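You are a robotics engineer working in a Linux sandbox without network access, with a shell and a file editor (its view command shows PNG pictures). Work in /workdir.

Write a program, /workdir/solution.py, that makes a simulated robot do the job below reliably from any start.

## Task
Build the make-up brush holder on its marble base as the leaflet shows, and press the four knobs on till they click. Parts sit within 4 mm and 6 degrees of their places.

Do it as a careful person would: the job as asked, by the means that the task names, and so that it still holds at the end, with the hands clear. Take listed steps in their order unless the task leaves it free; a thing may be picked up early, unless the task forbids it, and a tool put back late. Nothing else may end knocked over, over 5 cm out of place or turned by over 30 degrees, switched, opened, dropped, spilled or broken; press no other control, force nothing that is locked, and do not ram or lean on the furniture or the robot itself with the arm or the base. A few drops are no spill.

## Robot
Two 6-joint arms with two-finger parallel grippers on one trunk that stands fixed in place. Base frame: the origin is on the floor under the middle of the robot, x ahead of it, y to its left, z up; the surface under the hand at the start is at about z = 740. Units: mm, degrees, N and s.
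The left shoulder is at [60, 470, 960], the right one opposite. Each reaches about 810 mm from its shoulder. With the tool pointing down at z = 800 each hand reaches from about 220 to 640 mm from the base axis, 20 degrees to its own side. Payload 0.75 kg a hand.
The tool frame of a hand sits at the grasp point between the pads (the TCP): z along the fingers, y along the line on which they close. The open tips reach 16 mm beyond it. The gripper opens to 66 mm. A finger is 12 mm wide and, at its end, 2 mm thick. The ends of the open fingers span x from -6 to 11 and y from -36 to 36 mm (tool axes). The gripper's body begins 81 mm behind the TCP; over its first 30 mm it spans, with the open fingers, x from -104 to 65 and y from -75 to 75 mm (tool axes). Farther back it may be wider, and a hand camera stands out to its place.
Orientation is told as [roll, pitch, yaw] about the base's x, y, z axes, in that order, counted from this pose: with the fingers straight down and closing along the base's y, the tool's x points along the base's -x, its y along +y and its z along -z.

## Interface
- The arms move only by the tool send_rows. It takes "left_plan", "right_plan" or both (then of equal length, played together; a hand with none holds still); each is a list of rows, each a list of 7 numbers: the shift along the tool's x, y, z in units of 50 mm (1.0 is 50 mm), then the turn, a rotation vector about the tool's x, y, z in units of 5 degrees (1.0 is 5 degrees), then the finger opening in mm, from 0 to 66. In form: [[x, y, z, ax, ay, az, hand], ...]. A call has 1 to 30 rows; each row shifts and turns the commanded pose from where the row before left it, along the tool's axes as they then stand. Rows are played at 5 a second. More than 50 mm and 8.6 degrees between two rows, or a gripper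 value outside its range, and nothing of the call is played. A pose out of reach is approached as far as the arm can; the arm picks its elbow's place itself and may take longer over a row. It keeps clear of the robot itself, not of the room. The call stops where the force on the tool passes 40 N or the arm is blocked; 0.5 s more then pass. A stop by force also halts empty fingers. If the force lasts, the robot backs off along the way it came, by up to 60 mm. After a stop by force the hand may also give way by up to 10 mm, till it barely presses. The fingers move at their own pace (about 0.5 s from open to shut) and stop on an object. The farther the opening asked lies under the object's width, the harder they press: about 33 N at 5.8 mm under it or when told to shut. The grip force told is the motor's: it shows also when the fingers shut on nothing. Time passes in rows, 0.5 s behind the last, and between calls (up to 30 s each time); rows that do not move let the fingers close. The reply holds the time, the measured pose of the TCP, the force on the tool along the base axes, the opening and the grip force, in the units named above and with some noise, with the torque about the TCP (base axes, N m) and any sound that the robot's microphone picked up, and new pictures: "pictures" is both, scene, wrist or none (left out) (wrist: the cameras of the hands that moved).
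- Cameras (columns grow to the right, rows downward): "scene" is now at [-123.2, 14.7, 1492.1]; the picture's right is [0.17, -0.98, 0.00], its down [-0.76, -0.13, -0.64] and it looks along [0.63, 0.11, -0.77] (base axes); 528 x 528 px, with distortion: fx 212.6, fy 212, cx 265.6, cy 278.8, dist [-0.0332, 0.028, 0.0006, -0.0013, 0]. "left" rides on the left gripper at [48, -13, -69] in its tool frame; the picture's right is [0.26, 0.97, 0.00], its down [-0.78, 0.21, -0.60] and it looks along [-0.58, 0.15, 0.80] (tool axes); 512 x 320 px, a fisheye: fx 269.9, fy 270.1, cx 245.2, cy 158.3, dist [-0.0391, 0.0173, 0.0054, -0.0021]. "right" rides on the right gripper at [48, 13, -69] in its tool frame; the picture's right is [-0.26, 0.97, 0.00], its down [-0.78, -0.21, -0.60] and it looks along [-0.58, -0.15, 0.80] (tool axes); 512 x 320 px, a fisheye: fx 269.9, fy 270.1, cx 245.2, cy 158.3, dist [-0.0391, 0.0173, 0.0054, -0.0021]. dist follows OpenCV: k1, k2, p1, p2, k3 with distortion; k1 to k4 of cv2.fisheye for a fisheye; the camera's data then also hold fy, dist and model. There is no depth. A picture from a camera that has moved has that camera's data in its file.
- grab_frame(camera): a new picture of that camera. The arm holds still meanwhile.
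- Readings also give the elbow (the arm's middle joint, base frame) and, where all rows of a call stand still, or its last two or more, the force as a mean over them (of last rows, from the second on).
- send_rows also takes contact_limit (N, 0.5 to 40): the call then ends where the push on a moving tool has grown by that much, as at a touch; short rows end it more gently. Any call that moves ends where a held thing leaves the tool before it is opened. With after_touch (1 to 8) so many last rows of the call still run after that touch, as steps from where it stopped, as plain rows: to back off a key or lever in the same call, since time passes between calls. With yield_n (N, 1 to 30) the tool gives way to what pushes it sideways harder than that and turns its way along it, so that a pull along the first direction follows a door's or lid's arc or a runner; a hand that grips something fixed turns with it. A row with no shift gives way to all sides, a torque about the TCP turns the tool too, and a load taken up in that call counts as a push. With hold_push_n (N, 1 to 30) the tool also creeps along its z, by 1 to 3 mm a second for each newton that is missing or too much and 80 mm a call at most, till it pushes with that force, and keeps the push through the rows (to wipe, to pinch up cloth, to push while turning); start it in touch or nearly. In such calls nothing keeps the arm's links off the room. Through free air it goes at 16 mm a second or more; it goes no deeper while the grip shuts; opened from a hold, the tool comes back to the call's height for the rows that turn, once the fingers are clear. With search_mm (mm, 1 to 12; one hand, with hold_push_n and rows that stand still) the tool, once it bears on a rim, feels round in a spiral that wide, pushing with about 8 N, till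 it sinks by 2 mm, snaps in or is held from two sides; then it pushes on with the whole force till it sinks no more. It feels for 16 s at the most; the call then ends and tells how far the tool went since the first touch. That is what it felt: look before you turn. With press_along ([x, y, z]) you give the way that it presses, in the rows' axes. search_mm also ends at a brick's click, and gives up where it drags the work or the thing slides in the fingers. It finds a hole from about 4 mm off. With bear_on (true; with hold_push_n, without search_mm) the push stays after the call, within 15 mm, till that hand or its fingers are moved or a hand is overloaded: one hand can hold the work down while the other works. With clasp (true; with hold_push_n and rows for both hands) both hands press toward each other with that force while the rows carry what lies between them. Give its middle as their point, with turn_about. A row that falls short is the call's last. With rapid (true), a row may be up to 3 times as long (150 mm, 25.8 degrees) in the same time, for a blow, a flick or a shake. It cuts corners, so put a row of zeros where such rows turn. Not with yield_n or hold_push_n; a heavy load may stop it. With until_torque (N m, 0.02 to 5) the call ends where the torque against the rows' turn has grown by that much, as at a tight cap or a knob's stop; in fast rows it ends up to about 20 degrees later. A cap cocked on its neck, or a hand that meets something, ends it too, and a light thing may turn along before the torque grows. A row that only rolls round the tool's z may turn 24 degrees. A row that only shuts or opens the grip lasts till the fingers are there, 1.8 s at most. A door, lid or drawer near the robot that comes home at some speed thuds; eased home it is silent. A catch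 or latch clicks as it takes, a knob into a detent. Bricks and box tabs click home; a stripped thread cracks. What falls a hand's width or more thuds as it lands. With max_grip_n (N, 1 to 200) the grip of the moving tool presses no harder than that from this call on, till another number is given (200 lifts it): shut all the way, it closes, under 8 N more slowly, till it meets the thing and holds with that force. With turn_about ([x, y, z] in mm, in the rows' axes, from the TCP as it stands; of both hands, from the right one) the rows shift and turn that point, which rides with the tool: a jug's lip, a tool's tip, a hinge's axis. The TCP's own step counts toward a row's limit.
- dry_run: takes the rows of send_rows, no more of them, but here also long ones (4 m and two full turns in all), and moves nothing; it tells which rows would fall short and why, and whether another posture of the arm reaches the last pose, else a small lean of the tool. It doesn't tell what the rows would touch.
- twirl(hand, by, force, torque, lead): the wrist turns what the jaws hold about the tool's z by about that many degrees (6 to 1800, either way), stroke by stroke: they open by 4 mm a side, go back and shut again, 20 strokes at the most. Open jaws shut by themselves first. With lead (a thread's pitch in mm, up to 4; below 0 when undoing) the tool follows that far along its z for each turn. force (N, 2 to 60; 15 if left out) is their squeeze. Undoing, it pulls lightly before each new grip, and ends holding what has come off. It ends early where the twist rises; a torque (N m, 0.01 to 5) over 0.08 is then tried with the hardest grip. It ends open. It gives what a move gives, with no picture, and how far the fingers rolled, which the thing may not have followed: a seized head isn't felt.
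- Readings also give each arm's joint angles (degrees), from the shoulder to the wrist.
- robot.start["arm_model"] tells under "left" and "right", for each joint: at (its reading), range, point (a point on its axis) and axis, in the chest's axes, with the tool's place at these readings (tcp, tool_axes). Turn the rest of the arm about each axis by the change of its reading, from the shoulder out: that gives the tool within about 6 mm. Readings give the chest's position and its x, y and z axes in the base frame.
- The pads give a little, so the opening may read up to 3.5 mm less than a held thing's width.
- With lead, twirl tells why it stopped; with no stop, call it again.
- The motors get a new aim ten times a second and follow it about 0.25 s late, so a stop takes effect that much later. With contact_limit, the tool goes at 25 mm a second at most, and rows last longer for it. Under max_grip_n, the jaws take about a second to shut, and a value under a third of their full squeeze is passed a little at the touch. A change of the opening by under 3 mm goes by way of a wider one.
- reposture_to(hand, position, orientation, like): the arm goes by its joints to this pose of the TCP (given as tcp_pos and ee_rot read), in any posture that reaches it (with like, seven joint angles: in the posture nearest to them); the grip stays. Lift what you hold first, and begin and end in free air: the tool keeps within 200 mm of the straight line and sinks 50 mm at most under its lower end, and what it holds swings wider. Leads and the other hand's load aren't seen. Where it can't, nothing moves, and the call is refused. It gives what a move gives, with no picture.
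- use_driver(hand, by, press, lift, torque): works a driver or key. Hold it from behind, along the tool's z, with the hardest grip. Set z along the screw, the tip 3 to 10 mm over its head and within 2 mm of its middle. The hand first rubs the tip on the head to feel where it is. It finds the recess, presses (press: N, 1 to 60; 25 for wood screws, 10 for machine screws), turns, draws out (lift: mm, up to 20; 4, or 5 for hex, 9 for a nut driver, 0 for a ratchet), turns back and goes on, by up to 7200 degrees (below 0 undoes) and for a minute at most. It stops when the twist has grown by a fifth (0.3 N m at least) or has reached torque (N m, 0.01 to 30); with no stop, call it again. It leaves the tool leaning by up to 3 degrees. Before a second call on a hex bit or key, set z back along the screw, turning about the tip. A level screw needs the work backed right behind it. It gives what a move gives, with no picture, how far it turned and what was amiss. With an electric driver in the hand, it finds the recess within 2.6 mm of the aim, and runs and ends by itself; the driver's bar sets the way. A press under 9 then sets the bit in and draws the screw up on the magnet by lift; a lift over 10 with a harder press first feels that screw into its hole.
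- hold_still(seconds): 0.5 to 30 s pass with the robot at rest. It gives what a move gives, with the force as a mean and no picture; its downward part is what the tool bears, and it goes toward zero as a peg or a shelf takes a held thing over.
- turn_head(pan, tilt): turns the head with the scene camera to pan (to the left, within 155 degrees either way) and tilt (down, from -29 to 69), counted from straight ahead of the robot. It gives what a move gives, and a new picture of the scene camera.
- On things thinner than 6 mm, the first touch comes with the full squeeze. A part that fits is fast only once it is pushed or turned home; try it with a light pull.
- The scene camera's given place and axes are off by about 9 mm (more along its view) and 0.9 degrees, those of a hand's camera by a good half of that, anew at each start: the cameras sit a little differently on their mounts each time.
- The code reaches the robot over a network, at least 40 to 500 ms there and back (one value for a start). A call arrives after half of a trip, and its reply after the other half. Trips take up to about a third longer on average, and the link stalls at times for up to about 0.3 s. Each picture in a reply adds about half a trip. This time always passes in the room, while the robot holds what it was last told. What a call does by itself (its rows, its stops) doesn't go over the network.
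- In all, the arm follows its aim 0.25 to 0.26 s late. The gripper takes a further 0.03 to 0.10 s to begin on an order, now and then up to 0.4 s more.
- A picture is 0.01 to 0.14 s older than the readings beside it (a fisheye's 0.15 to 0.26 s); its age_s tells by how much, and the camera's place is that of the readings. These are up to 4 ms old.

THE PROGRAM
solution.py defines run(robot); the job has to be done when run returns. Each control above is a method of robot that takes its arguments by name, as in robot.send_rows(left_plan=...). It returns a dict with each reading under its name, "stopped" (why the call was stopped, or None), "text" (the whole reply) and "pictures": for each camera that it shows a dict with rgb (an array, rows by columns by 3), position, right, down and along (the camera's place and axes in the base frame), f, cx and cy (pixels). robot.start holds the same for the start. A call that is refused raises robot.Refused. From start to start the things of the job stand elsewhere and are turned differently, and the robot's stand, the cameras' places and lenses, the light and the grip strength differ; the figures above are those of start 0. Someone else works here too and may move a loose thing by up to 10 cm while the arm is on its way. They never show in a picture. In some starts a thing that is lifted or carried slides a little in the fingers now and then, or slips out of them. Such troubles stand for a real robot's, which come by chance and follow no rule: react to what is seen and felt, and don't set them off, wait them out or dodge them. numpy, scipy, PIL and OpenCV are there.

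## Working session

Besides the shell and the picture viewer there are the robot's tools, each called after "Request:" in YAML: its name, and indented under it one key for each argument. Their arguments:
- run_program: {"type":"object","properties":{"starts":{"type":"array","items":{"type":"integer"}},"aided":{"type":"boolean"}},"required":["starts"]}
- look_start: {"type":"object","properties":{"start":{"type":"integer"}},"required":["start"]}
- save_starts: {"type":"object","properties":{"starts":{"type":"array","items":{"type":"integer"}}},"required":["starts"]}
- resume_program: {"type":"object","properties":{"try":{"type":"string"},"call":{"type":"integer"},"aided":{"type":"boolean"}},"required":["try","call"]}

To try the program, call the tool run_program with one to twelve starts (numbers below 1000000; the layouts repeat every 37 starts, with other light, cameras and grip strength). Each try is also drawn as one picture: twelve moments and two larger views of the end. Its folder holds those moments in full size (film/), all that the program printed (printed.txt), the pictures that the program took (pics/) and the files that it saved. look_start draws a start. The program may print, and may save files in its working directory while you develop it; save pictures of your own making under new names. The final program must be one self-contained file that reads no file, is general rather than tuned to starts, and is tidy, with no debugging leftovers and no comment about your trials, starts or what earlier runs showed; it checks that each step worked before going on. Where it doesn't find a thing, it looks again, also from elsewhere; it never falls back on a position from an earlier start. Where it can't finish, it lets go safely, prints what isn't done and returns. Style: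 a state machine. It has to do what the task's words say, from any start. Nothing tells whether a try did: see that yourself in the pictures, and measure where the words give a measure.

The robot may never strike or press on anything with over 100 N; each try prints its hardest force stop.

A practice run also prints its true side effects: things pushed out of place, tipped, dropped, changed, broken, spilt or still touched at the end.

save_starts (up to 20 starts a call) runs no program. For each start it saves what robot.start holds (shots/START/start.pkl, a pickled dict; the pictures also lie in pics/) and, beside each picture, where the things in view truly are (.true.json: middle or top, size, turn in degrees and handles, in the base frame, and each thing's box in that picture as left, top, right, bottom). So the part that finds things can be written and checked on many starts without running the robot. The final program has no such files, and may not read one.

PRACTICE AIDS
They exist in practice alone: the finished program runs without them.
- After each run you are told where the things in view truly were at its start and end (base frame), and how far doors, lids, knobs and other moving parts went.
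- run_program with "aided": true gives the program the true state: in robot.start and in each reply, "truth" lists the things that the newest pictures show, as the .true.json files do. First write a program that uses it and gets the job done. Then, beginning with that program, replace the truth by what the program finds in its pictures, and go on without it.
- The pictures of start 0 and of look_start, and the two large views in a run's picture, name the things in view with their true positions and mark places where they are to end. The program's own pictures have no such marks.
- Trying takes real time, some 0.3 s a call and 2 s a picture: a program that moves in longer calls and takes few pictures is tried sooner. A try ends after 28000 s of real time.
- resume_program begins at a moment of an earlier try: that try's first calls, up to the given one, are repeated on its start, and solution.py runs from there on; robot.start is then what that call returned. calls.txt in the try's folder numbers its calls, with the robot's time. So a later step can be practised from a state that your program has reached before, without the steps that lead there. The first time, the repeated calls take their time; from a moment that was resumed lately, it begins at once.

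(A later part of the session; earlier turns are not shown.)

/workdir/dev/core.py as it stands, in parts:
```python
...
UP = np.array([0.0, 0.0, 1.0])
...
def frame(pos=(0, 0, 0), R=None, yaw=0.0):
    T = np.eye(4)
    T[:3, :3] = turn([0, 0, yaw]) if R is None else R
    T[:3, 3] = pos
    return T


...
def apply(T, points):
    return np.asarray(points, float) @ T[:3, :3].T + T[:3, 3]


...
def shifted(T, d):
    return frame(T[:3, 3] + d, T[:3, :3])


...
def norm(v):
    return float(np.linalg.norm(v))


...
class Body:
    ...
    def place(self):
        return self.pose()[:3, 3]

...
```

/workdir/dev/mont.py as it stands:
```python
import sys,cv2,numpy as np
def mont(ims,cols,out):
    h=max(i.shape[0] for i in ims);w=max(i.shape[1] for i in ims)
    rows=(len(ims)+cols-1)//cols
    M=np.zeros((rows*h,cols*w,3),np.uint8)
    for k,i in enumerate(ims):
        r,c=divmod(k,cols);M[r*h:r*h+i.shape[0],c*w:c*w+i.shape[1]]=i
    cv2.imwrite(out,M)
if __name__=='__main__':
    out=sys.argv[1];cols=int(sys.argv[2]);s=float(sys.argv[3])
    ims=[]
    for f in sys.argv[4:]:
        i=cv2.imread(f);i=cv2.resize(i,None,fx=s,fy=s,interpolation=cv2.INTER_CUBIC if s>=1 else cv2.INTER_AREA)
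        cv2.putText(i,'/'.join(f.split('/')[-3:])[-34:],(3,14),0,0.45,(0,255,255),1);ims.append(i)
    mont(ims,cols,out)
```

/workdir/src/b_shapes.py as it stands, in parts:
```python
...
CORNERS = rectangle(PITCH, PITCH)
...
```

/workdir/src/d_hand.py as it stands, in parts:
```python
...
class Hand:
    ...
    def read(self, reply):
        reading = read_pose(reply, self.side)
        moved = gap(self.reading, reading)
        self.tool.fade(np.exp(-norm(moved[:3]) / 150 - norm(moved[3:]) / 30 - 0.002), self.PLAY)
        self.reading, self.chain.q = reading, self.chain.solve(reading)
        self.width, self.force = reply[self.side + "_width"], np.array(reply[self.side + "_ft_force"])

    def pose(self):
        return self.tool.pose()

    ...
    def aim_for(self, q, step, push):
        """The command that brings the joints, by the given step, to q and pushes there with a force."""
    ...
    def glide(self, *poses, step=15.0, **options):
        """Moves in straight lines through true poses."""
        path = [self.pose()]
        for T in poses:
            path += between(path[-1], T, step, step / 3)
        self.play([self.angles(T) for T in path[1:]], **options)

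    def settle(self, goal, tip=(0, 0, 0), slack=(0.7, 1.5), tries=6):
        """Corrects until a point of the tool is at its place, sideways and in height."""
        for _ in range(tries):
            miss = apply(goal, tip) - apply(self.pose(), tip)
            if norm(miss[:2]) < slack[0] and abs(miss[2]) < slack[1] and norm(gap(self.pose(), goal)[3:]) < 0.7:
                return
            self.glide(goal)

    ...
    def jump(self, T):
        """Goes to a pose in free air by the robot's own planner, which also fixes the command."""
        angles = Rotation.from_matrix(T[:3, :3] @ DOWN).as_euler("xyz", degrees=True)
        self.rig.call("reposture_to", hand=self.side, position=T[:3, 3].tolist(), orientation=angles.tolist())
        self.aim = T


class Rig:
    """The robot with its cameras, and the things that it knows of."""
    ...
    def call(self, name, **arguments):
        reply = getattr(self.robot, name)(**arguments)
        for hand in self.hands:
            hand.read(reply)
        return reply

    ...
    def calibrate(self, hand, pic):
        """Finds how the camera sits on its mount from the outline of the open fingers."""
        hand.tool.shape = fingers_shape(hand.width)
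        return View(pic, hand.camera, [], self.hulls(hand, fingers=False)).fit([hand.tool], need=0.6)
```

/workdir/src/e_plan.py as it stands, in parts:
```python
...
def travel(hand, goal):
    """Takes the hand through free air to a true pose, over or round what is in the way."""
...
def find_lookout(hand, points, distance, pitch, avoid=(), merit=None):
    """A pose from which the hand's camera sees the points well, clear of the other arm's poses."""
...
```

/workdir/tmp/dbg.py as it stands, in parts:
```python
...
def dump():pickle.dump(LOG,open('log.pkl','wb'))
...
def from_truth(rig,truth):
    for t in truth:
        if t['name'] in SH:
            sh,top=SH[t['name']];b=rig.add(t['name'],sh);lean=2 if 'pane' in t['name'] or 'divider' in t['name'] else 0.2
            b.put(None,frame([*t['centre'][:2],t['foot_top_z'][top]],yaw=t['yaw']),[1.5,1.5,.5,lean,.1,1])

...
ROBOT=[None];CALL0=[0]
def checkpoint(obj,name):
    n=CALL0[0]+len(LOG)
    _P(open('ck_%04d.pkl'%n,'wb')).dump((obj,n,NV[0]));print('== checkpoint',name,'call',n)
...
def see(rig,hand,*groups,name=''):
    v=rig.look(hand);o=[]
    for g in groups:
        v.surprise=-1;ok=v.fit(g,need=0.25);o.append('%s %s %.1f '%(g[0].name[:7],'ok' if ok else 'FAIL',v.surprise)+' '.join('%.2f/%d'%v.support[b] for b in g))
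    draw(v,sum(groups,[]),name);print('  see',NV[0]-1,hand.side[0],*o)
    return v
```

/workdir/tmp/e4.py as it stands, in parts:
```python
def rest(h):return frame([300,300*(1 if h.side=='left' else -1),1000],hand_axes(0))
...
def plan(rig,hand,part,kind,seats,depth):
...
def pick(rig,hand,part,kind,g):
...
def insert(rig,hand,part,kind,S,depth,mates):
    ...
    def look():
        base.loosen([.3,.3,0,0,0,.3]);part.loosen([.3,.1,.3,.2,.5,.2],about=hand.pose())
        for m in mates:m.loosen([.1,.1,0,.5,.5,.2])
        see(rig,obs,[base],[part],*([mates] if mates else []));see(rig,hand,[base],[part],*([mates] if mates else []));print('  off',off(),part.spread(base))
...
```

```bash
cd /workdir; cat tmp/dbg.py tmp/e4.py dev/build.py dev/tw.py
```

```text
import pickle,time
np.set_printoptions(precision=2,suppress=True,linewidth=170)
LOG=[]
_call=Rig.call
def _logged(self,name,**a):
    r=_call(self,name,**a)
    LOG.append(dict(name=name,args=a,reply={k:v for k,v in r.items() if k!='pictures'},aim={h.side:h.aim for h in self.hands},pose={h.side:h.pose() for h in self.hands},tag=TAG[0]))
    return r
Rig.call=_logged
TAG=['']
def dump():pickle.dump(LOG,open('log.pkl','wb'))
NV=[0]
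def draw(view,bodies,name='',s=2):
    im=cv2.resize(view.pic['rgb'][...,::-1].copy(),None,fx=s,fy=s,interpolation=cv2.INTER_CUBIC)
    uv,n,c,share,sl,own=view.edges(bodies)
    for p,sh in zip(uv,share):
        cv2.circle(im,tuple(int(v) for v in ((p+.5)*s-.5)*16),10,(0,255,0) if sh>0.04 else (255,128,0),-1,cv2.LINE_AA,4)
    if view.pic['model']=='fisheye':im=im[::-1,::-1].copy()
    cv2.putText(im,'%d %s'%(NV[0],name),(5,20),0,.6,(0,255,255),1)
    cv2.imwrite('v%03d.jpg'%NV[0],im);NV[0]+=1
SH={'marble base':(base_shape(),1),'pink pane':(plate_shape(PANE_SIZE,OFF_PINK),0),'white divider':(plate_shape(DIVIDER_SIZE,OFF_WHITE,(40,80)),0),'teal divider':(plate_shape(DIVIDER_SIZE,OFF_TEAL,(0,40)),0),'grooved post':(post_shape(),0),'top frame':(frame_shape(),0),'pearl knob':(knob_shape(),0)}
def from_truth(rig,truth):
    for t in truth:
        if t['name'] in SH:
            sh,top=SH[t['name']];b=rig.add(t['name'],sh);lean=2 if 'pane' in t['name'] or 'divider' in t['name'] else 0.2
            b.put(None,frame([*t['centre'][:2],t['foot_top_z'][top]],yaw=t['yaw']),[1.5,1.5,.5,lean,.1,1])

import sys,types,io
_m=types.ModuleType(__name__)
class _P(pickle.Pickler):
    def persistent_id(self,o):
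        if o is ROBOT[0]:return 'robot'
        if isinstance(o,type) and o.__module__==__name__:return 'c:'+o.__name__
class _U(pickle.Unpickler):
    def persistent_load(self,i):return ROBOT[0] if i=='robot' else globals()[i[2:]]
ROBOT=[None];CALL0=[0]
def checkpoint(obj,name):
    n=CALL0[0]+len(LOG)
    _P(open('ck_%04d.pkl'%n,'wb')).dump((obj,n,NV[0]));print('== checkpoint',name,'call',n)
def restore(path):
    obj,CALL0[0],NV[0]=_U(open(path,'rb')).load();return obj
def see(rig,hand,*groups,name=''):
    v=rig.look(hand);o=[]
    for g in groups:
        v.surprise=-1;ok=v.fit(g,need=0.25);o.append('%s %s %.1f '%(g[0].name[:7],'ok' if ok else 'FAIL',v.surprise)+' '.join('%.2f/%d'%v.support[b] for b in g))
    draw(v,sum(groups,[]),name);print('  see',NV[0]-1,hand.side[0],*o)
    return v
def rest(h):return frame([300,300*(1 if h.side=='left' else -1),1000],hand_axes(0))
def grasps(kind):
    if kind in('white','teal','pane'):
        h=80 if kind!='pane' else 83;d=20 if kind!='pane' else 14
        return [(frame([s*d,0,h+1],hand_axes(a,t)),t) for s in(-1,1) for a in(0,180) for t in(0,12,24)]
    if kind=='post':return [(frame([0,0,z],hand_axes(a,t))@frame([-3,0,-7]),t+(82-z)*-.1) for a in range(0,360,90) for t in(0,15,25,32,39,46) for z in (70,82)]
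    if kind=='frame':return [(frame(yaw=k)@frame([0,45.5*s,-4],hand_axes(0,t))@frame([-5,0,-16]),t) for k in (0,180) for s in(-1,1) for t in(0,15,25,32,39,46)]
    if kind=='knob':return [(frame([0,0,3.5],hand_axes(a,t))@frame([-3,0,-15]),t) for a in range(0,360,20) for t in(0,15,25,32,39)]
OPEN=dict(white=22,teal=22,pane=22,post=32,frame=32,knob=32)
def plan(rig,hand,part,kind,seats,depth):
    base=rig.things[0];best=(-1e9,);things=rig.obstacles(part)
    for g,t in grasps(kind):
        G=part.pose()@g;e=min(ease(hand,G),ease(hand,shifted(G,100*UP))+5)
        if e<0:continue
        r=min(room(hand,X,OPEN[kind],things) for X in (G,G@frame([0,0,-50])))
        for S in seats:
            X=base.pose()@S@g;e2=min(e,ease(hand,X),ease(hand,shifted(X,(depth+15)*UP))+3)
            if e2<0 or min(r,6)+min(e2,18)*.6-t*.15<best[0]:continue
            r2=room(hand,X,OPEN[kind]-10,things)
            sc=min(r,r2,6)+min(e2,18)*.6-t*.15-abs(hand.angles(X)[5])/60
            if sc>best[0]:best=(sc,g,S,(t,e2,r,r2))
    print('plan',kind,np.array(best[3]));return best[1],best[2]
def pick(rig,hand,part,kind,g):
    G=lambda back=0:part.pose()@g@frame([0,0,-back])
    hand.opening=OPEN[kind]+14;travel(hand,G(60));part.loosen([.7,.7,.3,.5,.5,.5]);see(rig,hand,[part]);hand.opening=OPEN[kind]
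    hand.glide(G(26));see(rig,hand,[part]);hand.settle(G(26),slack=(1.5,2));hand.glide(G(),step=7);hand.settle(G(),slack=(1,1.5));miss=gap(G(),hand.pose())
    hand.grip(0,5);print('picked',kind,hand.width,miss)
    L=inverse(hand.pose())@part.pose();d=twist_of(L@g);d[[1,3,5]]=0
    if kind=='knob':d[3:]=0
    part.put(hand.tool,twist(d)@inverse(g),np.zeros(6));part.loosen([.8,.25,.8,.6,1.5,.6],about=hand.pose());hand.load=part
    P=hand.pose();hand.glide(shifted(P,16*UP),step=4,free=False);hand.glide(shifted(P,45*UP));b=part.local;see(rig,hand,[part]);print('  inhand',twist_of(inverse(b)@part.local))
def about(p,rv):return frame(p)@frame(R=turn(rv))@frame(-np.array(p,float))
def insert(rig,hand,part,kind,S,depth,mates):
    base=rig.things[0];obs=rig.other(hand)
    seat=lambda:base.pose()@S
    tool=lambda X:seat()@X@inverse(part.local)
    off=lambda p=(0,0,0):np.r_[apply(inverse(seat())@part.pose(),p)-p,turn_of((inverse(seat())@part.pose())[:3,:3])].round(1)
    up=lambda h:frame([0,0,h])
    if arm_gap(arm_spheres(obs,obs.pose()),arm_spheres(hand,tool(up(depth+15))))<30:travel(obs,rest(obs))
    try:travel(hand,tool(up(depth+15)))
    except Trouble:travel(obs,rest(obs));travel(hand,tool(up(depth+15)))
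    pts=apply(seat(),dict(post=[[0,0,depth+1],[0,0,depth+20]],knob=[[0,0,8],[0,0,25]],frame=[[44,44,10],[-44,44,10],[-44,-44,10],[44,-44,10]]).get(kind,[[-37,0,depth+2],[37,0,depth+2]]))
    travel(obs,find_lookout(obs,pts,170,35,[tool(up(0))]))
    def look():
        base.loosen([.3,.3,0,0,0,.3]);part.loosen([.3,.1,.3,.2,.5,.2],about=hand.pose())
        for m in mates:m.loosen([.1,.1,0,.5,.5,.2])
        see(rig,obs,[base],[part],*([mates] if mates else []));see(rig,hand,[base],[part],*([mates] if mates else []));print('  off',off(),part.spread(base))
    look()
    return locals()
def leave(rig,hand,part,kind,w):
    hand.grip(w,4);part.join(rig.things[0]);hand.load=None;part.loosen([.5,.5,.5,1.5,1.5,1.5])
    hand.glide(hand.pose()@frame([0,0,-45]),step=6,free=False)
    see(rig,rig.other(hand),[rig.things[0]],[part]);print('left at',twist_of(part.local))
def run(robot):
  ROBOT[0]=robot
  try:
    rig=Rig(robot);L,R=rig.hands;from_truth(rig,robot.start['truth']);base=rig.things[0]
    N=lambda n:[t for t in rig.things if t.name==n]
    for h in rig.hands:rig.calibrate(h,robot.start['pictures'][h.side]);h.jump(rest(h))
    for h in (R,L):
        travel(h,find_lookout(h,np.array([base.place()+UP]),220,45));see(rig,h,[base]);travel(h,rest(h))
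    part=N('white divider')[0];g,S=plan(rig,L,part,'white',[frame([0,0,-8],yaw=k) for k in range(0,360,90)],8)
    pick(rig,L,part,'white',g);checkpoint((rig,g,S),'white held')
    v=insert(rig,L,part,'white',S,8,[]);tool,off,look,up,seat=[v[k] for k in('tool','off','look','up','seat')]
    p=np.array([-37,0,0.]);ax=lambda v:seat()[:3,:3]@np.array(v,float)
    for trial in range(4):
        E=lambda h,y=0:frame([2,y,8+h])@about(p,[0,-4,0])
        L.glide(tool(E(3,trial*.5)));L.settle(tool(E(3,trial*.5)),tip=apply(part.local,p));print('hover',off(p))
        L.glide(tool(E(-3,trial*.5)),step=1.5,free=False);print('down',off(p),L.force)
        for y in (-1,1,-2,2):
            if off(p)[2]<6.5:break
            L.glide(tool(E(-3,y)),step=1,free=False,push=ax([0,y*.7,0]));print('sweep',y,off(p),L.force)
        for h in (4,0,-3,-6):
            L.glide(tool(up(h)),step=1.5,free=False);print('level',h,off(),L.force)
        look()
        if trial<3:L.glide(tool(up(14)),step=3,free=False)
    leave(rig,L,part,'white',16);checkpoint((rig,g,S),'white placed')
    part=N('grooved post')[0];travel(L,rest(L));travel(R,rest(R))
    c=max(CORNERS,key=lambda c:norm(apply(base.pose(),[*c,0])-R.chain.shoulder))
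    g,S=plan(rig,R,part,'post',[frame([*c,-12],yaw=k) for k in range(0,360,90)],12)
    pick(rig,R,part,'post',g);checkpoint((rig,g,S),'post held')
    v=insert(rig,R,part,'post',S,12,[]);tool,off,look,up,seat=[v[k] for k in('tool','off','look','up','seat')]
    for trial,(sx,sy) in enumerate(((1,1),(1,-1),(-1,1),(-1,-1))):
        p=np.array([8.*sx,8*sy,0]);E=lambda h,i,t=4.5:frame([-sx*i,-sy*i,12+h])@about(p,[-sy*t,sx*t,0])
        R.glide(tool(E(3,1.5)));R.settle(tool(E(3,1.5)),tip=apply(part.local,p));print('hover',off(p))
        R.glide(tool(E(-3,1.5)),step=1.5,free=False);print('down',off(p),R.force)
        for f in (0,1,2):
            R.glide(tool(E(-4,-1)),step=1,free=False,push=ax([sx*f,sy*f,0]));print('side',f,off(p),R.force)
            if off(p)[2]<9.3:break
        for h in (6,0,-3,-6):
            R.glide(tool(up(h)),step=1.5,free=False);print('level',h,off(),R.force)
        look()
        if trial<3:R.glide(tool(up(18)),step=3,free=False);look()
    leave(rig,R,part,'post',28)
  finally:dump()
import sys,glob
parts=sorted(glob.glob('/workdir/src/[a-z]_*.py'))
s=''.join(open(p).read() for p in parts)
open('/workdir/dev/core.py','w').write(s)
if len(sys.argv)>1:
    open('/workdir/solution.py','w').write(s+''.join('\n\n'+open(p).read() for p in sys.argv[1:] if p!='final'))
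import sys,pickle,time,types;sys.path[:0]=['dev']
import core
from core import *
from mont import mont
np.set_printoptions(precision=2,suppress=True,linewidth=170)
def overlay(view,bodies,s=2):
    im=cv2.resize(view.pic['rgb'][...,::-1].copy(),None,fx=s,fy=s,interpolation=cv2.INTER_CUBIC)
    uv,n,c,share,sl,own=view.edges(bodies)
    for p,sh in zip(uv,share):
        cv2.circle(im,tuple(int(v) for v in ((p+.5)*s-.5)*16),12,(0,255,0) if sh>0.04 else (255,128,0),-1,cv2.LINE_AA,4)
    return im[::-1,::-1].copy() if view.pic['model']=='fisheye' else im
def alltruth(st,log):
    T=[]
    for r in [st]+[l[-1] for l in log]:
        for t in r.get('truth') or []:
            if not any(t['name']==u['name'] and norm(np.array(t['centre'])-u['centre'])<10 for u in T):T.append(t)
    return T
def offline(st):
    rig=Rig(types.SimpleNamespace(start=st))
    for h in rig.hands:rig.calibrate(h,st['pictures'][h.side])
    return rig
def shapes():return {'marble base':(base_shape(),1),'pink pane':(plate_shape(PANE_SIZE,OFF_PINK),0),'white divider':(plate_shape(DIVIDER_SIZE,OFF_WHITE,(40,80)),0),'teal divider':(plate_shape(DIVIDER_SIZE,OFF_TEAL,(0,40)),0),'grooved post':(post_shape(),0),'top frame':(frame_shape(),0),'pearl knob':(knob_shape(),0)}
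def from_truth(rig,truth,sig=.5):
    SH=shapes()
    for t in truth:
        if t['name'] in SH:
            sh,top=SH[t['name']];b=rig.add(t['name'],sh);lean=2 if 'pane' in t['name'] or 'divider' in t['name'] else 0.1
            b.put(None,frame([*t['centre'][:2],t['foot_top_z'][top]],yaw=t['yaw']),[sig+lean*.3,sig+lean*.7,.4,lean,.1,.5]);b.truth=t
def view_of(rig,r,side):
    for h in rig.hands:h.read(r)
    h=rig.left if side=='left' else rig.right
    return View(r['pictures'][side],h.camera,rig.obstacles(),rig.hulls(h))
```

View /workdir/start0/pics/000_scene.png

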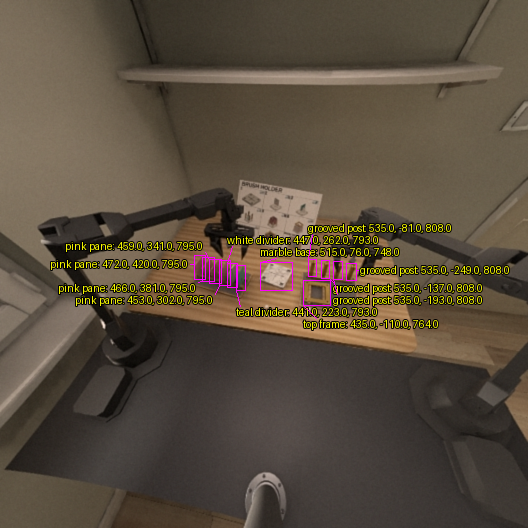

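```bash
cd /workdir; ls shots/19 shots/19/pics runs/011_start19 runs/011_start19/film; cat shots/19/pics/*scene*.true.json | python -c "
import json,sys
d=json.load(sys.stdin)
d=d if isinstance(d,list) else d
for t in (d if isinstance(d,list) else d.get('things',[])): print(t)
" | cut -c1-260; head -20 runs/011_start19/calls.txt; cat runs/011_start19/printed.txt | tail -40
```

```text
runs/011_start19:
calls.txt
ck_0018.pkl
ck_0076.pkl
ck_0099.pkl
film
film.png
log.pkl
pics
printed.txt
solution.py
v000.jpg
v001.jpg
v002.jpg
v003.jpg
v004.jpg
v005.jpg
v006.jpg
v007.jpg
v008.jpg
v009.jpg
v010.jpg
v011.jpg
v012.jpg
v013.jpg
v014.jpg
v015.jpg
v016.jpg
v017.jpg
v018.jpg
v019.jpg
v020.jpg
v021.jpg
v022.jpg
v023.jpg
v024.jpg
v025.jpg
v026.jpg
v027.jpg
v028.jpg
v029.jpg
v030.jpg
v031.jpg
v032.jpg
v033.jpg
v034.jpg
v035.jpg

runs/011_start19/film:
00_0s.png
01_20s.png
02_39s.png
03_64s.png
04_81s.png
05_98s.png
06_117s.png
07_139s.png
08_164s.png
09_204s.png
10_242s.png
11_283s.png

shots/19:
pics
start.pkl

shots/19/pics:
000_left.json
000_left.png
000_left.true.json
000_right.json
000_right.png
000_right.true.json
000_scene.json
000_scene.png
000_scene.true.json
{'name': 'marble base', 'centre': [320.0, 65.0, 748.0], 'size': [120.0, 120.0, 17.0], 'yaw': 10.0, 'tilt': 0, 'foot_top_z': [740.0, 757.0], 'box': [245, 317, 276, 347]}
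{'name': 'pink pane', 'centre': [455.0, 403.0, 795.0], 'size': [79.0, 3.0, 83.0], 'yaw': -7.0, 'tilt': 1, 'foot_top_z': [753.0, 836.0], 'box': [181, 279, 194, 305]}
{'name': 'pink pane', 'centre': [451.0, 363.0, 795.0], 'size': [79.0, 3.0, 83.0], 'yaw': -7.0, 'tilt': 1, 'foot_top_z': [753.0, 836.0], 'box': [189, 280, 201, 306]}
{'name': 'pink pane', 'centre': [446.0, 323.0, 795.0], 'size': [79.0, 3.0, 83.0], 'yaw': -7.0, 'tilt': 1, 'foot_top_z': [753.0, 836.0], 'box': [199, 282, 209, 308]}
{'name': 'pink pane', 'centre': [441.0, 283.0, 795.0], 'size': [79.0, 3.0, 83.0], 'yaw': -7.0, 'tilt': 1, 'foot_top_z': [753.0, 836.0], 'box': [207, 284, 219, 310]}
{'name': 'white divider', 'centre': [437.0, 244.0, 793.0], 'size': [77.0, 3.0, 80.0], 'yaw': -7.0, 'tilt': 2, 'foot_top_z': [753.0, 833.0], 'box': [216, 285, 226, 311]}
{'name': 'teal divider', 'centre': [432.0, 204.0, 793.0], 'size': [77.0, 3.0, 80.0], 'yaw': -7.0, 'tilt': 2, 'foot_top_z': [753.0, 833.0], 'box': [225, 287, 235, 313]}
{'name': 'grooved post', 'centre': [422.0, -75.0, 808.0], 'size': [16.0, 16.0, 112.0], 'yaw': -75.0, 'tilt': 0, 'foot_top_z': [752.0, 864.0], 'box': [293, 296, 300, 314]}
{'name': 'grooved post', 'centre': [437.0, -130.0, 808.0], 'size': [16.0, 16.0, 112.0], 'yaw': -75.0, 'tilt': 0, 'foot_top_z': [752.0, 864.0], 'box': [306, 296, 313, 312]}
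{'name': 'grooved post', 'centre': [451.0, -184.0, 808.0], 'size': [16.0, 16.0, 112.0], 'yaw': -75.0, 'tilt': 0, 'foot_top_z': [752.0, 864.0], 'box': [317, 295, 327, 311]}
{'name': 'grooved post', 'centre': [465.0, -238.0, 808.0], 'size': [16.0, 16.0, 112.0], 'yaw': -75.0, 'tilt': 0, 'foot_top_z': [752.0, 864.0], 'box': [330, 292, 340, 310]}
{'name': 'top frame', 'centre': [333.0, -129.0, 764.0], 'size': [108.0, 108.0, 6.0], 'yaw': -75.0, 'tilt': 0, 'foot_top_z': [761.0, 767.0], 'box': [292, 318, 326, 346]}
{'name': 'pearl knob', 'centre': [440.0, 39.0, 749.0], 'size': [18.0, 18.0, 18.0], 'yaw': -118.0, 'tilt': 0, 'foot_top_z': [740.0, 758.0]}
{'name': 'pearl knob', 'centre': [317.0, -270.0, 758.0], 'size': [18.0, 18.0, 18.0], 'yaw': -5.0, 'tilt': 0, 'foot_top_z': [749.0, 767.0], 'box': [342, 337, 347, 343]}
{'name': 'pearl knob', 'centre': [395.0, -46.0, 758.0], 'size': [18.0, 18.0, 18.0], 'yaw': 177.0, 'tilt': 0, 'foot_top_z': [749.0, 767.0]}
{'name': 'pearl knob', 'centre': [517.0, -300.0, 749.0], 'size': [18.0, 18.0, 18.0], 'yaw': 126.0, 'tilt': 0, 'foot_top_z': [740.0, 758.0]}
1 1.3 s reposture_to
2 2.9 s reposture_to
3 6.3 s send_rows
4 7.1 s send_rows
5 10.6 s send_rows
6 13.6 s send_rows
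7 14.3 s send_rows
8 17.9 s send_rows
9 20.4 s send_rows
10 21.1 s send_rows
11 22.4 s send_rows
12 23.2 s send_rows
13 24.6 s send_rows
14 25.4 s send_rows
15 27.1 s send_rows
16 28.5 s send_rows
17 29.4 s send_rows
18 30.2 s send_rows
19 34.1 s send_rows
20 37.7 s send_rows
side 2 [ 30.3 -27.2   7.4   2.9   2.4  -2.4] [-2.7 -2.7 -2.1]
level 6 [ 19.9 -14.5   8.7  -0.2  -1.   -0.9] [-2.6 -8.7 -2.4]
level 0 [ 19.8 -12.5   7.8   0.   -1.3  -1.1] [8.2 5.  2.4]
level -3 [ 19.7 -12.    6.2   0.2  -1.4  -1.1] [7.7 4.1 2.8]
level -6 [ 20.  -11.2   1.5   0.1  -1.5  -1.2] [8.1 6.1 3.5]
  see 25 l marble  ok 3.7 0.35/10 grooved ok 0.7 0.80/12
  see 26 r marble  ok 1.5 0.57/5 grooved ok 2.4 0.73/12
  off [ 20.1 -13.    1.8   0.   -1.9  -2.2] [0.58 0.57 0.45 0.35 0.19 0.52]
  see 27 l marble  ok 1.2 0.46/9 grooved ok 1.3 0.78/18
  see 28 r marble  FAIL -1.0 0.00/0 grooved ok 0.7 0.73/12
  off [ 2.9 -2.8 19.4 -0.3 -0.  -0.4] [0.59 0.5  0.34 0.32 0.19 0.55]
hover [-1.9 -4.9 11.5 -5.1 -4.1  0.6]
down [-2.5 -4.4 11.2 -5.  -3.8  0.4] [-3.2 -6.6  3. ]
side 0 [-2.  -2.6 11.2 -4.9 -4.1  0.2] [-3.9 -8.5  3.2]
side 1 [-17.5   9.1  12.   -4.2  -2.9   1.3] [-3.7 -6.7  2.6]
side 2 [-34.   21.9  14.9  -3.2  -1.8   2. ] [1.6 1.8 1. ]
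level 6 [-0.6 -1.7 12.9  0.   0.2 -0.1] [1.6 3.5 3.1]
level 0 [ 0.3 -0.6 12.3  0.4  0.3 -0.4] [-3.8 -7.6  9.6]
level -3 [ 1.1  1.4 12.4  1.   0.2 -0.8] [ -7.1 -10.7  10.3]
level -6 [ 1.7  2.9 12.3  1.2 -0.  -0.6] [-3.3 -5.1 12.7]
  see 29 l marble  ok 0.7 0.52/6 grooved ok 2.2 0.35/18
  see 30 r marble  FAIL -1.0 0.00/0 grooved ok 4.3 0.54/12
  off [ 0.2  2.1 12.8  1.5  0.7 -0.9] [0.68 0.62 0.43 0.35 0.2  0.6 ]
  see 31 l marble  ok 0.4 0.47/9 grooved ok 5.0 0.70/18
  see 32 r marble  FAIL -1.0 0.00/0 grooved ok 1.9 0.66/12
  off [-0.5 -5.9 18.6 -2.8  1.6 -0.4] [0.67 0.57 0.41 0.33 0.19 0.6 ]
hover [ 3.9 -0.4 19.4  4.3 -4.8 -0.4]
down [ 3.6  0.1 13.1  4.2 -4.7 -0.3] [-7.1 -8.9  1.9]
side 0 [ 1.1 -2.  11.7  4.  -4.7 -0.4] [11.2 17.8 -4.2]
side 1 [-1.  -2.4 11.2  3.9 -5.   0.6] [3.6 6.4 2.1]
side 2 [-2.3 -3.6 11.   3.6 -5.   1. ] [1.4 2.4 3.4]
level 6 [ 0.6  1.2 12.5  0.4  0.  -0.1] [-11.  -15.2   1.7]
level 0 [ 1.9  3.  12.3  0.9 -0.3 -0.4] [3.3 3.5 8.2]
level -3 [ 3.8  3.2 12.1  1.  -0.6 -0.6] [4.6 5.3 8.5]
level -6 [ 4.   3.8 12.2  1.2 -0.6 -0.4] [-4.6 -7.7  9.7]
  see 33 l marble  ok 1.2 0.51/7 grooved ok 2.2 0.77/18
  see 34 r marble  FAIL -1.0 0.00/0 grooved ok 1.0 0.72/12
  off [ 4.7  3.5 12.3  0.3 -0.5 -0.2] [0.72 0.61 0.44 0.33 0.19 0.61]
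  see 35 l marble  ok 1.5 0.48/7 grooved ok 4.5 0.62/23
left at [50.06 46.1  -9.49 -0.88 -0.42 -0.46]
```

```bash
cd /workdir; python - <<'E'
s=open('tmp/e4.py').read()
head=s[:s.index('def run(robot):')]
open('tmp/common.py','w').write(head)
open('tmp/e5.py','w').write('''
def search(hand,down,mm=4,n=8):
    d=hand.reading[:3,:3].T@down
    r=hand.rig.call('send_rows',pictures='none',**{hand.side+'_plan':[[0.]*6+[float(hand.opening)]]*3},hold_push_n=n,search_mm=mm,press_along=d.tolist())
    t=r['text'];print('   T',r['t'],r['stopped'],t[:t.index('t:') if 't:' in t else 300].replace('\\n',' ')[:400])
    hand.aim=hand.aim_for(hand.chain.q,np.zeros(6),np.zeros(3))
    return r
def resync(hand):
    pass
def run(robot):
  ROBOT[0]=robot
  try:
    rig=Rig(robot);L,R=rig.hands;from_truth(rig,robot.start['truth']);base=rig.things[0]
    N=lambda n:[t for t in rig.things if t.name==n]
    for h in rig.hands:rig.calibrate(h,robot.start['pictures'][h.side]);h.jump(rest(h))
    for h in (R,L):
        travel(h,find_lookout(h,np.array([base.place()+UP]),220,45));see(rig,h,[base]);travel(h,rest(h))
    part=N('grooved post')[0]
    c=max(CORNERS,key=lambda c:norm(apply(base.pose(),[*c,0])-R.chain.shoulder))
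    g,S=plan(rig,R,part,'post',[frame([*c,-12],yaw=k) for k in range(0,360,90)],12)
    pick(rig,R,part,'post',g);checkpoint((rig,g,S),'post held')
    v=insert(rig,R,part,'post',S,12,[]);tool,off,look,up,seat=[v[k] for k in('tool','off','look','up','seat')]
    checkpoint((rig,g,S),'post over')
    for trial,(x,y) in enumerate(((0,0),(1.5,0),(0,1.5),(-1.5,-1.5))):
        E=frame([x,y,15])
        R.glide(tool(E));R.settle(tool(E),tip=part.local[:3,3]);print('hover',off())
        search(R,-UP);print('after',off(),R.force)
        look()
        R.glide(shifted(R.pose(),20*UP),step=3,free=False);R.glide(tool(up(20)));R.glide(tool(up(20)));look()
  finally:dump()
''')
E
python dev/build.py tmp/dbg.py tmp/common.py tmp/e5.py
```

```text
(no output)
```

Request:
run_program:
  starts: [19]
  aided: true

```text
start 19: the program ran to its end; ended at 162 s after 78 calls; force stops 0; side effects: bh post0 is still touched; picture: runs/012_start19/film.png
truly, at the start (base frame, mm): marble base middle [320.0, 65.0, 748.0], turned 10.0 degrees; pink pane middle [455.0, 403.0, 795.0], turned -7.0 degrees; pink pane middle [451.0, 363.0, 795.0], turned -7.0 degrees; pink pane middle [446.0, 323.0, 795.0], turned -7.0 degrees; pink pane middle [441.0, 283.0, 795.0], turned -7.0 degrees; white divider middle [437.0, 244.0, 793.0], turned -7.0 degrees; teal divider middle [432.0, 204.0, 793.0], turned -7.0 degrees; grooved post middle [422.0, -75.0, 808.0], turned -75.0 degrees; grooved post middle [437.0, -130.0, 808.0], turned -75.0 degrees; grooved post middle [451.0, -184.0, 808.0], turned -75.0 degrees; grooved post middle [465.0, -238.0, 808.0], turned -75.0 degrees; top frame middle [333.0, -129.0, 764.0], turned -75.0 degrees; pearl knob middle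 [440.0, 39.0, 749.0], turned -118.0 degrees; pearl knob middle [317.0, -270.0, 758.0], turned -5.0 degrees; pearl knob middle [395.0, -46.0, 758.0], turned 177.0 degrees; pearl knob middle [517.0, -300.0, 749.0], turned 126.0 degrees
truly, at the end (base frame, mm): marble base middle [321.0, 62.0, 748.0], turned 9.0 degrees; pink pane middle [455.0, 403.0, 795.0], turned -7.0 degrees; pink pane middle [451.0, 363.0, 795.0], turned -7.0 degrees; pink pane middle [446.0, 323.0, 795.0], turned -7.0 degrees; pink pane middle [441.0, 283.0, 795.0], turned -7.0 degrees; white divider middle [437.0, 244.0, 793.0], turned -7.0 degrees; teal divider middle [432.0, 204.0, 793.0], turned -7.0 degrees; grooved post middle [357.0, 112.0, 829.0], turned 9.0 degrees; grooved post middle [437.0, -130.0, 808.0], turned -75.0 degrees; grooved post middle [451.0, -184.0, 808.0], turned -75.0 degrees; grooved post middle [465.0, -238.0, 808.0], turned -75.0 degrees; top frame middle [333.0, -129.0, 764.0], turned -75.0 degrees; pearl knob middle [440.0, 39.0, 749.0], turned -118.0 degrees; pearl knob middle [317.0, -270.0, 758.0], turned -5.0 degrees; pearl knob middle [395.0, -46.0, 758.0], turned 177.0 degrees; pane board middle [443.0, 302.0, 752.0], turned -97.0 degrees
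  see 0 r marble  ok 2.6 0.92/66
  see 1 l marble  ok 1.8 0.92/66
plan post [39.   11.29 21.38 40.  ]
  see 2 r grooved ok 1.1 0.75/15
  see 3 r grooved ok 1.5 0.66/16
picked post 15.2 [-0.72  0.43 -0.67 -0.15 -0.05  0.01]
  see 4 r grooved ok 1.3 0.64/14
  inhand [ 0.52  0.54  0.12 -0.23 -0.38  0.04]
== checkpoint post held call 17
  see 5 l marble  ok 1.5 0.80/40 grooved ok 2.4 0.81/10
  see 6 r marble  FAIL -1.0 0.00/0 grooved ok 1.2 0.67/13
  off [-5.9 -3.7 22.7 -1.3  0.6  0.7] [0.6  1.4  0.8  0.5  0.23 0.52]
== checkpoint post over call 21
hover [ 0.3 -0.5 15.6 -0.2 -0.2 -0.1]
   T 61.3 None 
after [ 1.2  2.8 -0.9  1.4 -0.3  0. ] [-9.2 -9.2  8.5]
  see 7 l marble  ok 1.3 0.80/37 grooved ok 2.1 0.69/7
  see 8 r marble  FAIL -1.0 0.00/1 grooved ok 2.6 0.53/14
  off [-0.2  1.2 -1.5  1.   0.3  0. ] [0.63 1.41 0.76 0.54 0.23 0.5 ]
  see 9 l marble  ok 6.7 0.70/39 grooved ok 2.9 0.72/8
  see 10 r marble  FAIL -1.0 0.00/1 grooved ok 4.1 0.59/14
  off [ 0.4 -3.5  8.4  0.8  1.2  0.3] [0.6  1.37 0.78 0.55 0.22 0.49]
hover [ 3.3  1.2 14.3  0.2 -0.1 -0. ]
   T 93.4 None 
after [13.1  8.5  7.4  3.4 -1.8 -1.4] [-5.5 -7.1 13. ]
  see 11 l marble  ok 1.7 0.78/41 grooved ok 1.0 0.57/12
  see 12 r marble  FAIL -1.0 0.00/0 grooved ok 1.9 0.53/14
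  off [12.8  9.4  7.3  4.  -1.6 -1. ] [0.67 1.33 0.85 0.53 0.22 0.47]
  see 13 l marble  ok 0.5 0.78/38 grooved ok 0.6 0.79/8
  see 14 r marble  FAIL -1.0 0.00/2 grooved ok 0.8 0.52/14
  off [-2.5 -4.5  6.8 -1.1  0.6  0.3] [0.57 1.29 0.84 0.55 0.21 0.47]
hover [-0.3  2.5 14.9  0.1  0.1 -0.1]
   T 125.4 None 
after [ 8.5 10.   3.9  2.7 -2.  -0.7] [ 8.3 14.2  9.1]
  see 15 l marble  ok 0.6 0.79/39 grooved ok 1.0 0.59/11
  see 16 r marble  FAIL -1.0 0.00/0 grooved ok 1.7 0.47/13
  off [ 8.4  8.3  3.7  1.9 -2.2 -0.8] [0.6  1.25 0.78 0.54 0.22 0.47]
  see 17 l marble  ok 0.5 0.76/38 grooved ok 3.1 0.45/8
  see 18 r marble  FAIL -1.0 0.00/1 grooved ok 1.4 0.39/14
  off [-0.8 -3.9 11.1 -0.1  0.5 -0.6] [0.56 1.26 0.81 0.58 0.21 0.47]
hover [-2.  -1.  13.6 -0.   0.1  0. ]
   T 154.1 None 
after [ 3.8  4.2  0.   2.1 -0.9  1.7] [-1.8 -2.9 11.7]
  see 19 l marble  ok 1.5 0.75/38 grooved ok 1.8 0.80/7
  see 20 r marble  FAIL -1.0 0.00/1 grooved ok 4.5 0.38/14
  off [ 2.   5.1 -0.   3.1  0.1  1.7] [0.54 1.32 0.82 0.59 0.21 0.47]
  see 21 l marble  ok 0.2 0.79/40 grooved ok 2.2 0.50/10
  see 22 r marble  FAIL -1.0 0.00/0 grooved ok 1.1 0.44/14
  off [ 1.  -1.3 15.4  0.5 -0.3 -0.1] [0.52 1.2  0.69 0.57 0.21 0.46]
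```

```bash
cd /workdir; cat tmp/t10.py; python - <<'E'
import pickle,sys
sys.path[:0]=['dev']
from core import *
np.set_printoptions(precision=1,suppress=True,linewidth=170)
L=pickle.load(open('runs/012_start19/log.pkl','rb'))
for i,l in enumerate(L):
    if 'search_mm' in l['args']:
        print(i+1,l['reply']['text'][:1500] if i<30 else [x for x in l['reply']['text'].split('\n') if ':' not in x[:22]])
for i in range(17,50):
    l=L[i];r=l['reply']
    print(i+1,r['t'],list(l['args'])[1:],np.array(r['right_tcp_pos']),l['aim']['right'][:3,3]-r['right_tcp_pos'],np.array(r['right_ft_force']))
E
```

```text
import sys;sys.path[:0]=['dev']
from tw import *
LOG=pickle.load(open(sys.argv[1]+'/log.pkl','rb'));h=sys.argv[2]
ch=Chain(Belief(),np.array([60,470 if h=='left' else -470,960.]));pq=pa=np.zeros(6)
for k,l in enumerate(LOG):
    r=l['reply'];q=ch.solve(read_pose(r,h));qa=ch.solve(l['aim'][h])
    if int(sys.argv[3])<=k<int(sys.argv[4]) and h+'_plan' in l['args']:
        f=lambda v:' '.join('%5.2f'%x for x in np.clip(v,-9,9))
        print(k,'%2d'%len(l['args'][h+'_plan']),'%.1f'%(r['t']-LOG[k-1]['reply']['t']),'daim',f(qa-pa),'| dq',f(q-pq),'| lag',f(q-qa))
    pq,pa=q,qa
    if k==int(sys.argv[4])-1:print(q,ch.loads(q))
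23 t: 61.3
left_tcp_pos: [276.2, 252.7, 827.8]
left_ee_rot: [-1.8, -22.7, -60.4]
left_ft_force: [0.0, 0.5, 1.6]
left_mean force: [0.34, 0.78, 2.24]
left_ft_torque: [0.02, 0.07, -0.02]
left_width: 65.9
left_gripper_force: 0.1
left_joint angles: [38.8, 1.0, 0.0, 144.4, 35.7, 17.0, -54.7]
left_elbow: [111.0, 428.9, 1258.9]
right_tcp_pos: [350.5, 112.4, 819.7]
right_ee_rot: [-2.6, -37.4, 104.7]
right_ft_force: [-9.2, -9.2, 8.5]
right_mean force: [-0.61, 1.03, 10.02]
right_ft_torque: [0.41, 0.06, -0.25]
right_width: 15.2
right_gripper_force: 30.9
right_joint angles: [56.0, 54.4, 0.0, 56.7, 36.0, 46.3, -68.0]
right_elbow: [216.0, -239.0, 1086.0]
right joints allow a turn about the tool's z of: [240.0, -100.0]
the right tool went since the first touch: [-0.1, -0.7, -2.5]
chest position: [0.0, 0.0, 959.9]
chest axes: [[1.0, 0.0, 0.0001], [0.0, 1.0, 0.0], [-0.0001, 0.0, 1.0]]
head pan, tilt: [6.1, 46.0]
38 ["right joints allow a turn about the tool's z of: [240.0, -100.0]", 'the right tool went since the first touch: [1.9, -2.5, -3.0]']
53 ["right joints allow a turn about the tool's z of: [240.0, -110.0]", 'the right tool went since the first touch: [0.5, 0.3, -3.0]']
64 ["right joints allow a turn about the tool's z of: [240.0, -110.0]", 'the right tool went since the first touch: [1.5, -0.5, -3.4]']
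18 36.6 ['right_plan'] [347.1 108.7 844.5] [3.5 3.1 8.2] [-2.1 -2.7  2.3]
19 40.6 ['left_plan'] [347.2 108.8 843.9] [2.3 2.2 7.5] [-0.5 -0.2  1.9]
20 41.3 ['left_plan'] [347.2 108.8 843.7] [2.3 2.2 7.7] [-0.2  0.   3.8]
21 42.2 ['right_plan'] [347.2 108.7 843.5] [2.3 2.3 7.9] [-0.1  0.1  1.7]
22 43.1 ['right_plan'] [351.1 111.3 836.4] [1.4 0.9 4. ] [1.  2.2 3.9]
23 61.3 ['right_plan', 'hold_push_n', 'search_mm', 'press_along'] [350.5 112.4 819.7] [ 2.  -0.3 20.9] [-9.2 -9.2  8.5]
24 62.0 ['left_plan'] [350.4 112.3 819.7] [ 3.1  4.5 19.4] [-8.9 -8.2  7.9]
25 62.9 ['right_plan'] [350.4 112.3 819.7] [ 3.1  4.5 19.4] [-8.8 -6.1  9.2]
26 65.0 ['right_plan'] [351.6 107.4 820. ] [ 3.8 11.2 53.4] [ 5.  10.9 -6.9]
27 66.1 ['right_plan'] [353.4 104.6 820.3] [ 1.3 14.7 55.4] [-0.4  3.7 -7.7]
28 67.1 ['right_plan'] [354.4 105.1 828.3] [-0.2 14.5 47.7] [-0.5  0.1 -9.5]
29 67.8 ['left_plan'] [354.5 105.5 829. ] [ 2.5  9.2 37.4] [ 0.1  0.7 -9.2]
30 68.7 ['right_plan'] [354.5 105.7 829.8] [ 2.5  9.  36.6] [-0.8 -1.  -7.4]
31 69.6 ['right_plan'] [358.5 109.  840. ] [-1.2  8.5 31.3] [ 0.8  1.1 -6.4]
32 70.5 ['right_plan'] [355.  109.2 836.5] [-1.3  2.6  5.5] [0.7 0.4 3.6]
33 71.2 ['right_plan'] [355.9 110.8 835.5] [-1.   3.7 11.4] [-11.  -15.8   0.5]
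34 72.2 ['right_plan'] [354.9 111.  837.7] [ 0.7  4.2 28.2] [13.7 18.9 -5.6]
35 72.9 ['right_plan'] [355.2 110.1 838. ] [ 0.7  4.9 27.6] [13.  19.9 -4. ]
36 73.7 ['right_plan'] [354.4 109.1 833.1] [-0.6  3.7 11.5] [ -7.9 -11.5   3.1]
37 74.5 ['right_plan'] [355.  111.5 836. ] [ 1.6  5.5 34.1] [-0.7 -0.9 -7.5]
38 93.4 ['right_plan', 'hold_push_n', 'search_mm', 'press_along'] [359.9 115.9 828.7] [-2.8  1.6 41.2] [-5.5 -7.1 13. ]
39 94.2 ['left_plan'] [359.9 116.  828.8] [ 2.8  4.1 19.7] [ -7.5 -10.8  13.2]
40 95.1 ['right_plan'] [360.  116.1 828.8] [ 2.7  4.  19.7] [-7.  -8.8 12.4]
41 97.1 ['right_plan'] [363.1 110.3 830.8] [ 1.7 11.7 52.6] [-3.8 -5.3 -3.4]
42 98.1 ['right_plan'] [358.2 104.7 829.4] [-2.3 12.4 47.3] [-6.2 -9.6 -2.6]
43 99.1 ['right_plan'] [354.  106.1 829.4] [ 0.2  8.9 42. ] [12.5 17.8 -4.4]
44 99.8 ['left_plan'] [353.2 106.2 829.4] [ 2.5  6.1 32.3] [12.7 17.6 -4.6]
45 100.7 ['right_plan'] [351.2 107.2 829.5] [ 4.5  5.1 32.2] [ 9.2 13.8 -4. ]
46 101.6 ['right_plan'] [349.1 112.  834.1] [ 6.9  8.  38.8] [ 0.5  0.7 -5.6]
47 102.5 ['right_plan'] [349.7 111.6 832.3] [ 6.2  4.2 34.4] [ 7.  10.9 -5.8]
48 103.2 ['right_plan'] [350.2 111.1 833. ] [ 7.   7.1 39.3] [ 0.1  1.2 -6.4]
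49 104.0 ['right_plan'] [350.9 111.9 835.6] [ 6.4  6.7 36.3] [ 2.3  4.8 -7. ]
50 104.7 ['right_plan'] [350.6 112.  837. ] [ 5.   4.4 30.4] [ 0.1  2.8 -4.6]
```

```bash
cd /workdir; cat dev/plot.py | head -40; python - <<'E'
import json,glob,numpy as np
for s in range(20):
    T=[]
    for f in glob.glob(f'shots/{s}/pics/*.true.json'):
        d=json.load(open(f)); d=d if isinstance(d,list) else d.get('things')
        for t in d:
            if not any(t['name']==u['name'] and np.linalg.norm(np.array(t['centre'])-u['centre'])<5 for u in T):T.append(t)
    g=lambda n:[t for t in T if t['name']==n]
    f=lambda t:'(%d,%d,%d°)'%(*t['centre'][:2],t['yaw'])
    print(s,'B',*map(f,g('marble base')),'T',*map(f,g('teal divider')),'F',*map(f,g('top frame')),'K',*['(%d,%d)'%tuple(t['centre'][:2]) for t in g('pearl knob')],[ (t['name'],f(t),t['size']) for t in T if 'board' in t['name']][:0], set(t['name'] for t in T)-{'marble base','teal divider','top frame','pearl knob','pink pane','white divider','grooved post'})
    if s in(0,4):print([t for t in T if 'board' in t['name']])
E
```

```text
import numpy as np,cv2
def plot(series,w=900,h=220,title='',scatter=False):
    im=np.full((h,w,3),255,np.uint8);cols=[(0,0,220),(0,150,0),(220,0,0),(0,140,220),(200,0,200),(100,100,0)]
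    series=[(np.arange(len(s)),np.asarray(s,float)) if not isinstance(s,tuple) else (np.asarray(s[0],float),np.asarray(s[1],float)) for s in series]
    x0=min(np.nanmin(s[0]) for s in series);x1=max(np.nanmax(s[0]) for s in series)+1e-9;y0=min(np.nanmin(s[1]) for s in series);y1=max(np.nanmax(s[1]) for s in series)+1e-9
    X=lambda x:(50+(x-x0)/(x1-x0)*(w-60));Y=lambda y:(h-20-(y-y0)/(y1-y0)*(h-40))
    def ticks(a,b):
        st=10**np.floor(np.log10((b-a)/3));st*=[m for m in (1,2,5,10) if (b-a)/(st*m)<9][0]
        return np.arange(np.ceil(a/st)*st,b,st)
    for t in ticks(y0,y1):cv2.line(im,(50,int(Y(t))),(w,int(Y(t))),(225,225,225));cv2.putText(im,'%g'%round(t,4),(2,int(Y(t))+4),0,0.4,(0,0,0))
    for t in ticks(x0,x1):cv2.line(im,(int(X(t)),10),(int(X(t)),h-20),(225,225,225));cv2.putText(im,'%g'%round(t,4),(int(X(t))-8,h-5),0,0.4,(0,0,0))
    for (x,y),c in zip(series,cols):
        m=np.isfinite(y);P=np.c_[X(x[m]),Y(y[m])].astype(np.int32)
        if not scatter:cv2.polylines(im,[P],False,c,1,cv2.LINE_AA)
        for p in P:cv2.circle(im,tuple(int(v) for v in p),2,c,-1)
    cv2.putText(im,title,(55,14),0,0.5,(0,0,0));return im
0 B (515,76,-106°) T (441,223,-9°) F (435,-110,-90°) K (681,-201) (498,-310) (336,92) (353,-81) [] set()
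[]
1 B (406,120,126°) T (398,262,8°) F (390,-58,-89°) K (328,-193) (275,-149) (546,65) (673,-137) [] set()
2 B (420,140,-92°) T (410,258,-10°) F (364,-58,-86°) K (426,-304) (306,69) (562,-6) [] {'pane board'}
3 B (436,72,-49°) T (439,202,2°) F (435,-110,-90°) K (294,109) (447,-299) (650,-65) (573,-41) [] set()
4 B (401,61,67°) T (326,213,6°) F (330,-115,-91°) K (292,-223) (520,-169) (588,-194) [] {'post board'}
[{'name': 'post board', 'centre': [357.0, -170.0, 751.0], 'size': [250.0, 200.0, 22.0], 'yaw': -91.0, 'tilt': 0, 'foot_top_z': [740.0, 762.0], 'box': [304, 243, 376, 302]}]
5 B (350,122,35°) T (491,255,2°) F (435,-60,-90°) K (484,-307) (598,-4) (594,125) [] {'post board'}
6 B (395,82,-111°) T (332,213,-1°) F (335,-110,-90°) K (530,-165) (409,-28) (263,30) (280,-234) [] set()
7 B (480,83,-170°) T (382,209,2°) F (335,-110,-90°) K (510,-446) (573,-162) (559,-209) (373,-18) [] set()
8 B (401,81,76°) T (476,206,4°) F (434,-99,-91°) K (513,-298) (294,63) (355,-297) (555,81) [] set()
9 B (372,122,-29°) T (524,259,-7°) F (485,-60,-90°) K (543,33) (607,2) (616,-331) [] {'pane board'}
10 B (380,77,158°) T (437,214,12°) F (438,-108,-90°) K (353,-273) (606,-90) (523,-277) (283,-135) [] set()
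11 B (511,82,22°) T (455,212,3°) F (435,-110,-90°) K (480,-340) (314,-58) [] {'pane board'}
12 B (486,68,-98°) T (539,219,0°) F (485,-110,-90°) K (329,22) (652,74) (383,-171) [] {'pane board'}
13 B (399,74,-116°) T (438,218,12°) F (435,-110,-90°) K (683,-293) (546,-42) (296,-209) (340,-246) [] set()
14 B (535,90,-78°) T (520,219,10°) F (435,-110,-90°) K (280,105) (510,-287) (325,-265) [] {'post board'}
15 B (459,75,-79°) T (494,213,20°) F (416,-108,-89°) K (505,-357) (291,-311) (601,76) (631,-138) [] set()
16 B (414,182,54°) T (450,319,-10°) F (407,-13,-90°) K (564,-4) (294,86) (452,-231) [] {'post board'}
17 B (519,119,-71°) T (453,265,11°) F (331,-79,-85°) K (361,31) (628,-212) (573,-67) (440,-337) [] set()
18 B (557,82,177°) T (426,219,-4°) F (388,-112,-83°) K (304,-336) (457,-187) (565,-439) (393,-222) [] set()
19 B (320,65,10°) T (432,204,-7°) F (333,-129,-75°) K (440,39) (317,-270) (395,-46) (517,-300) [] set()
```

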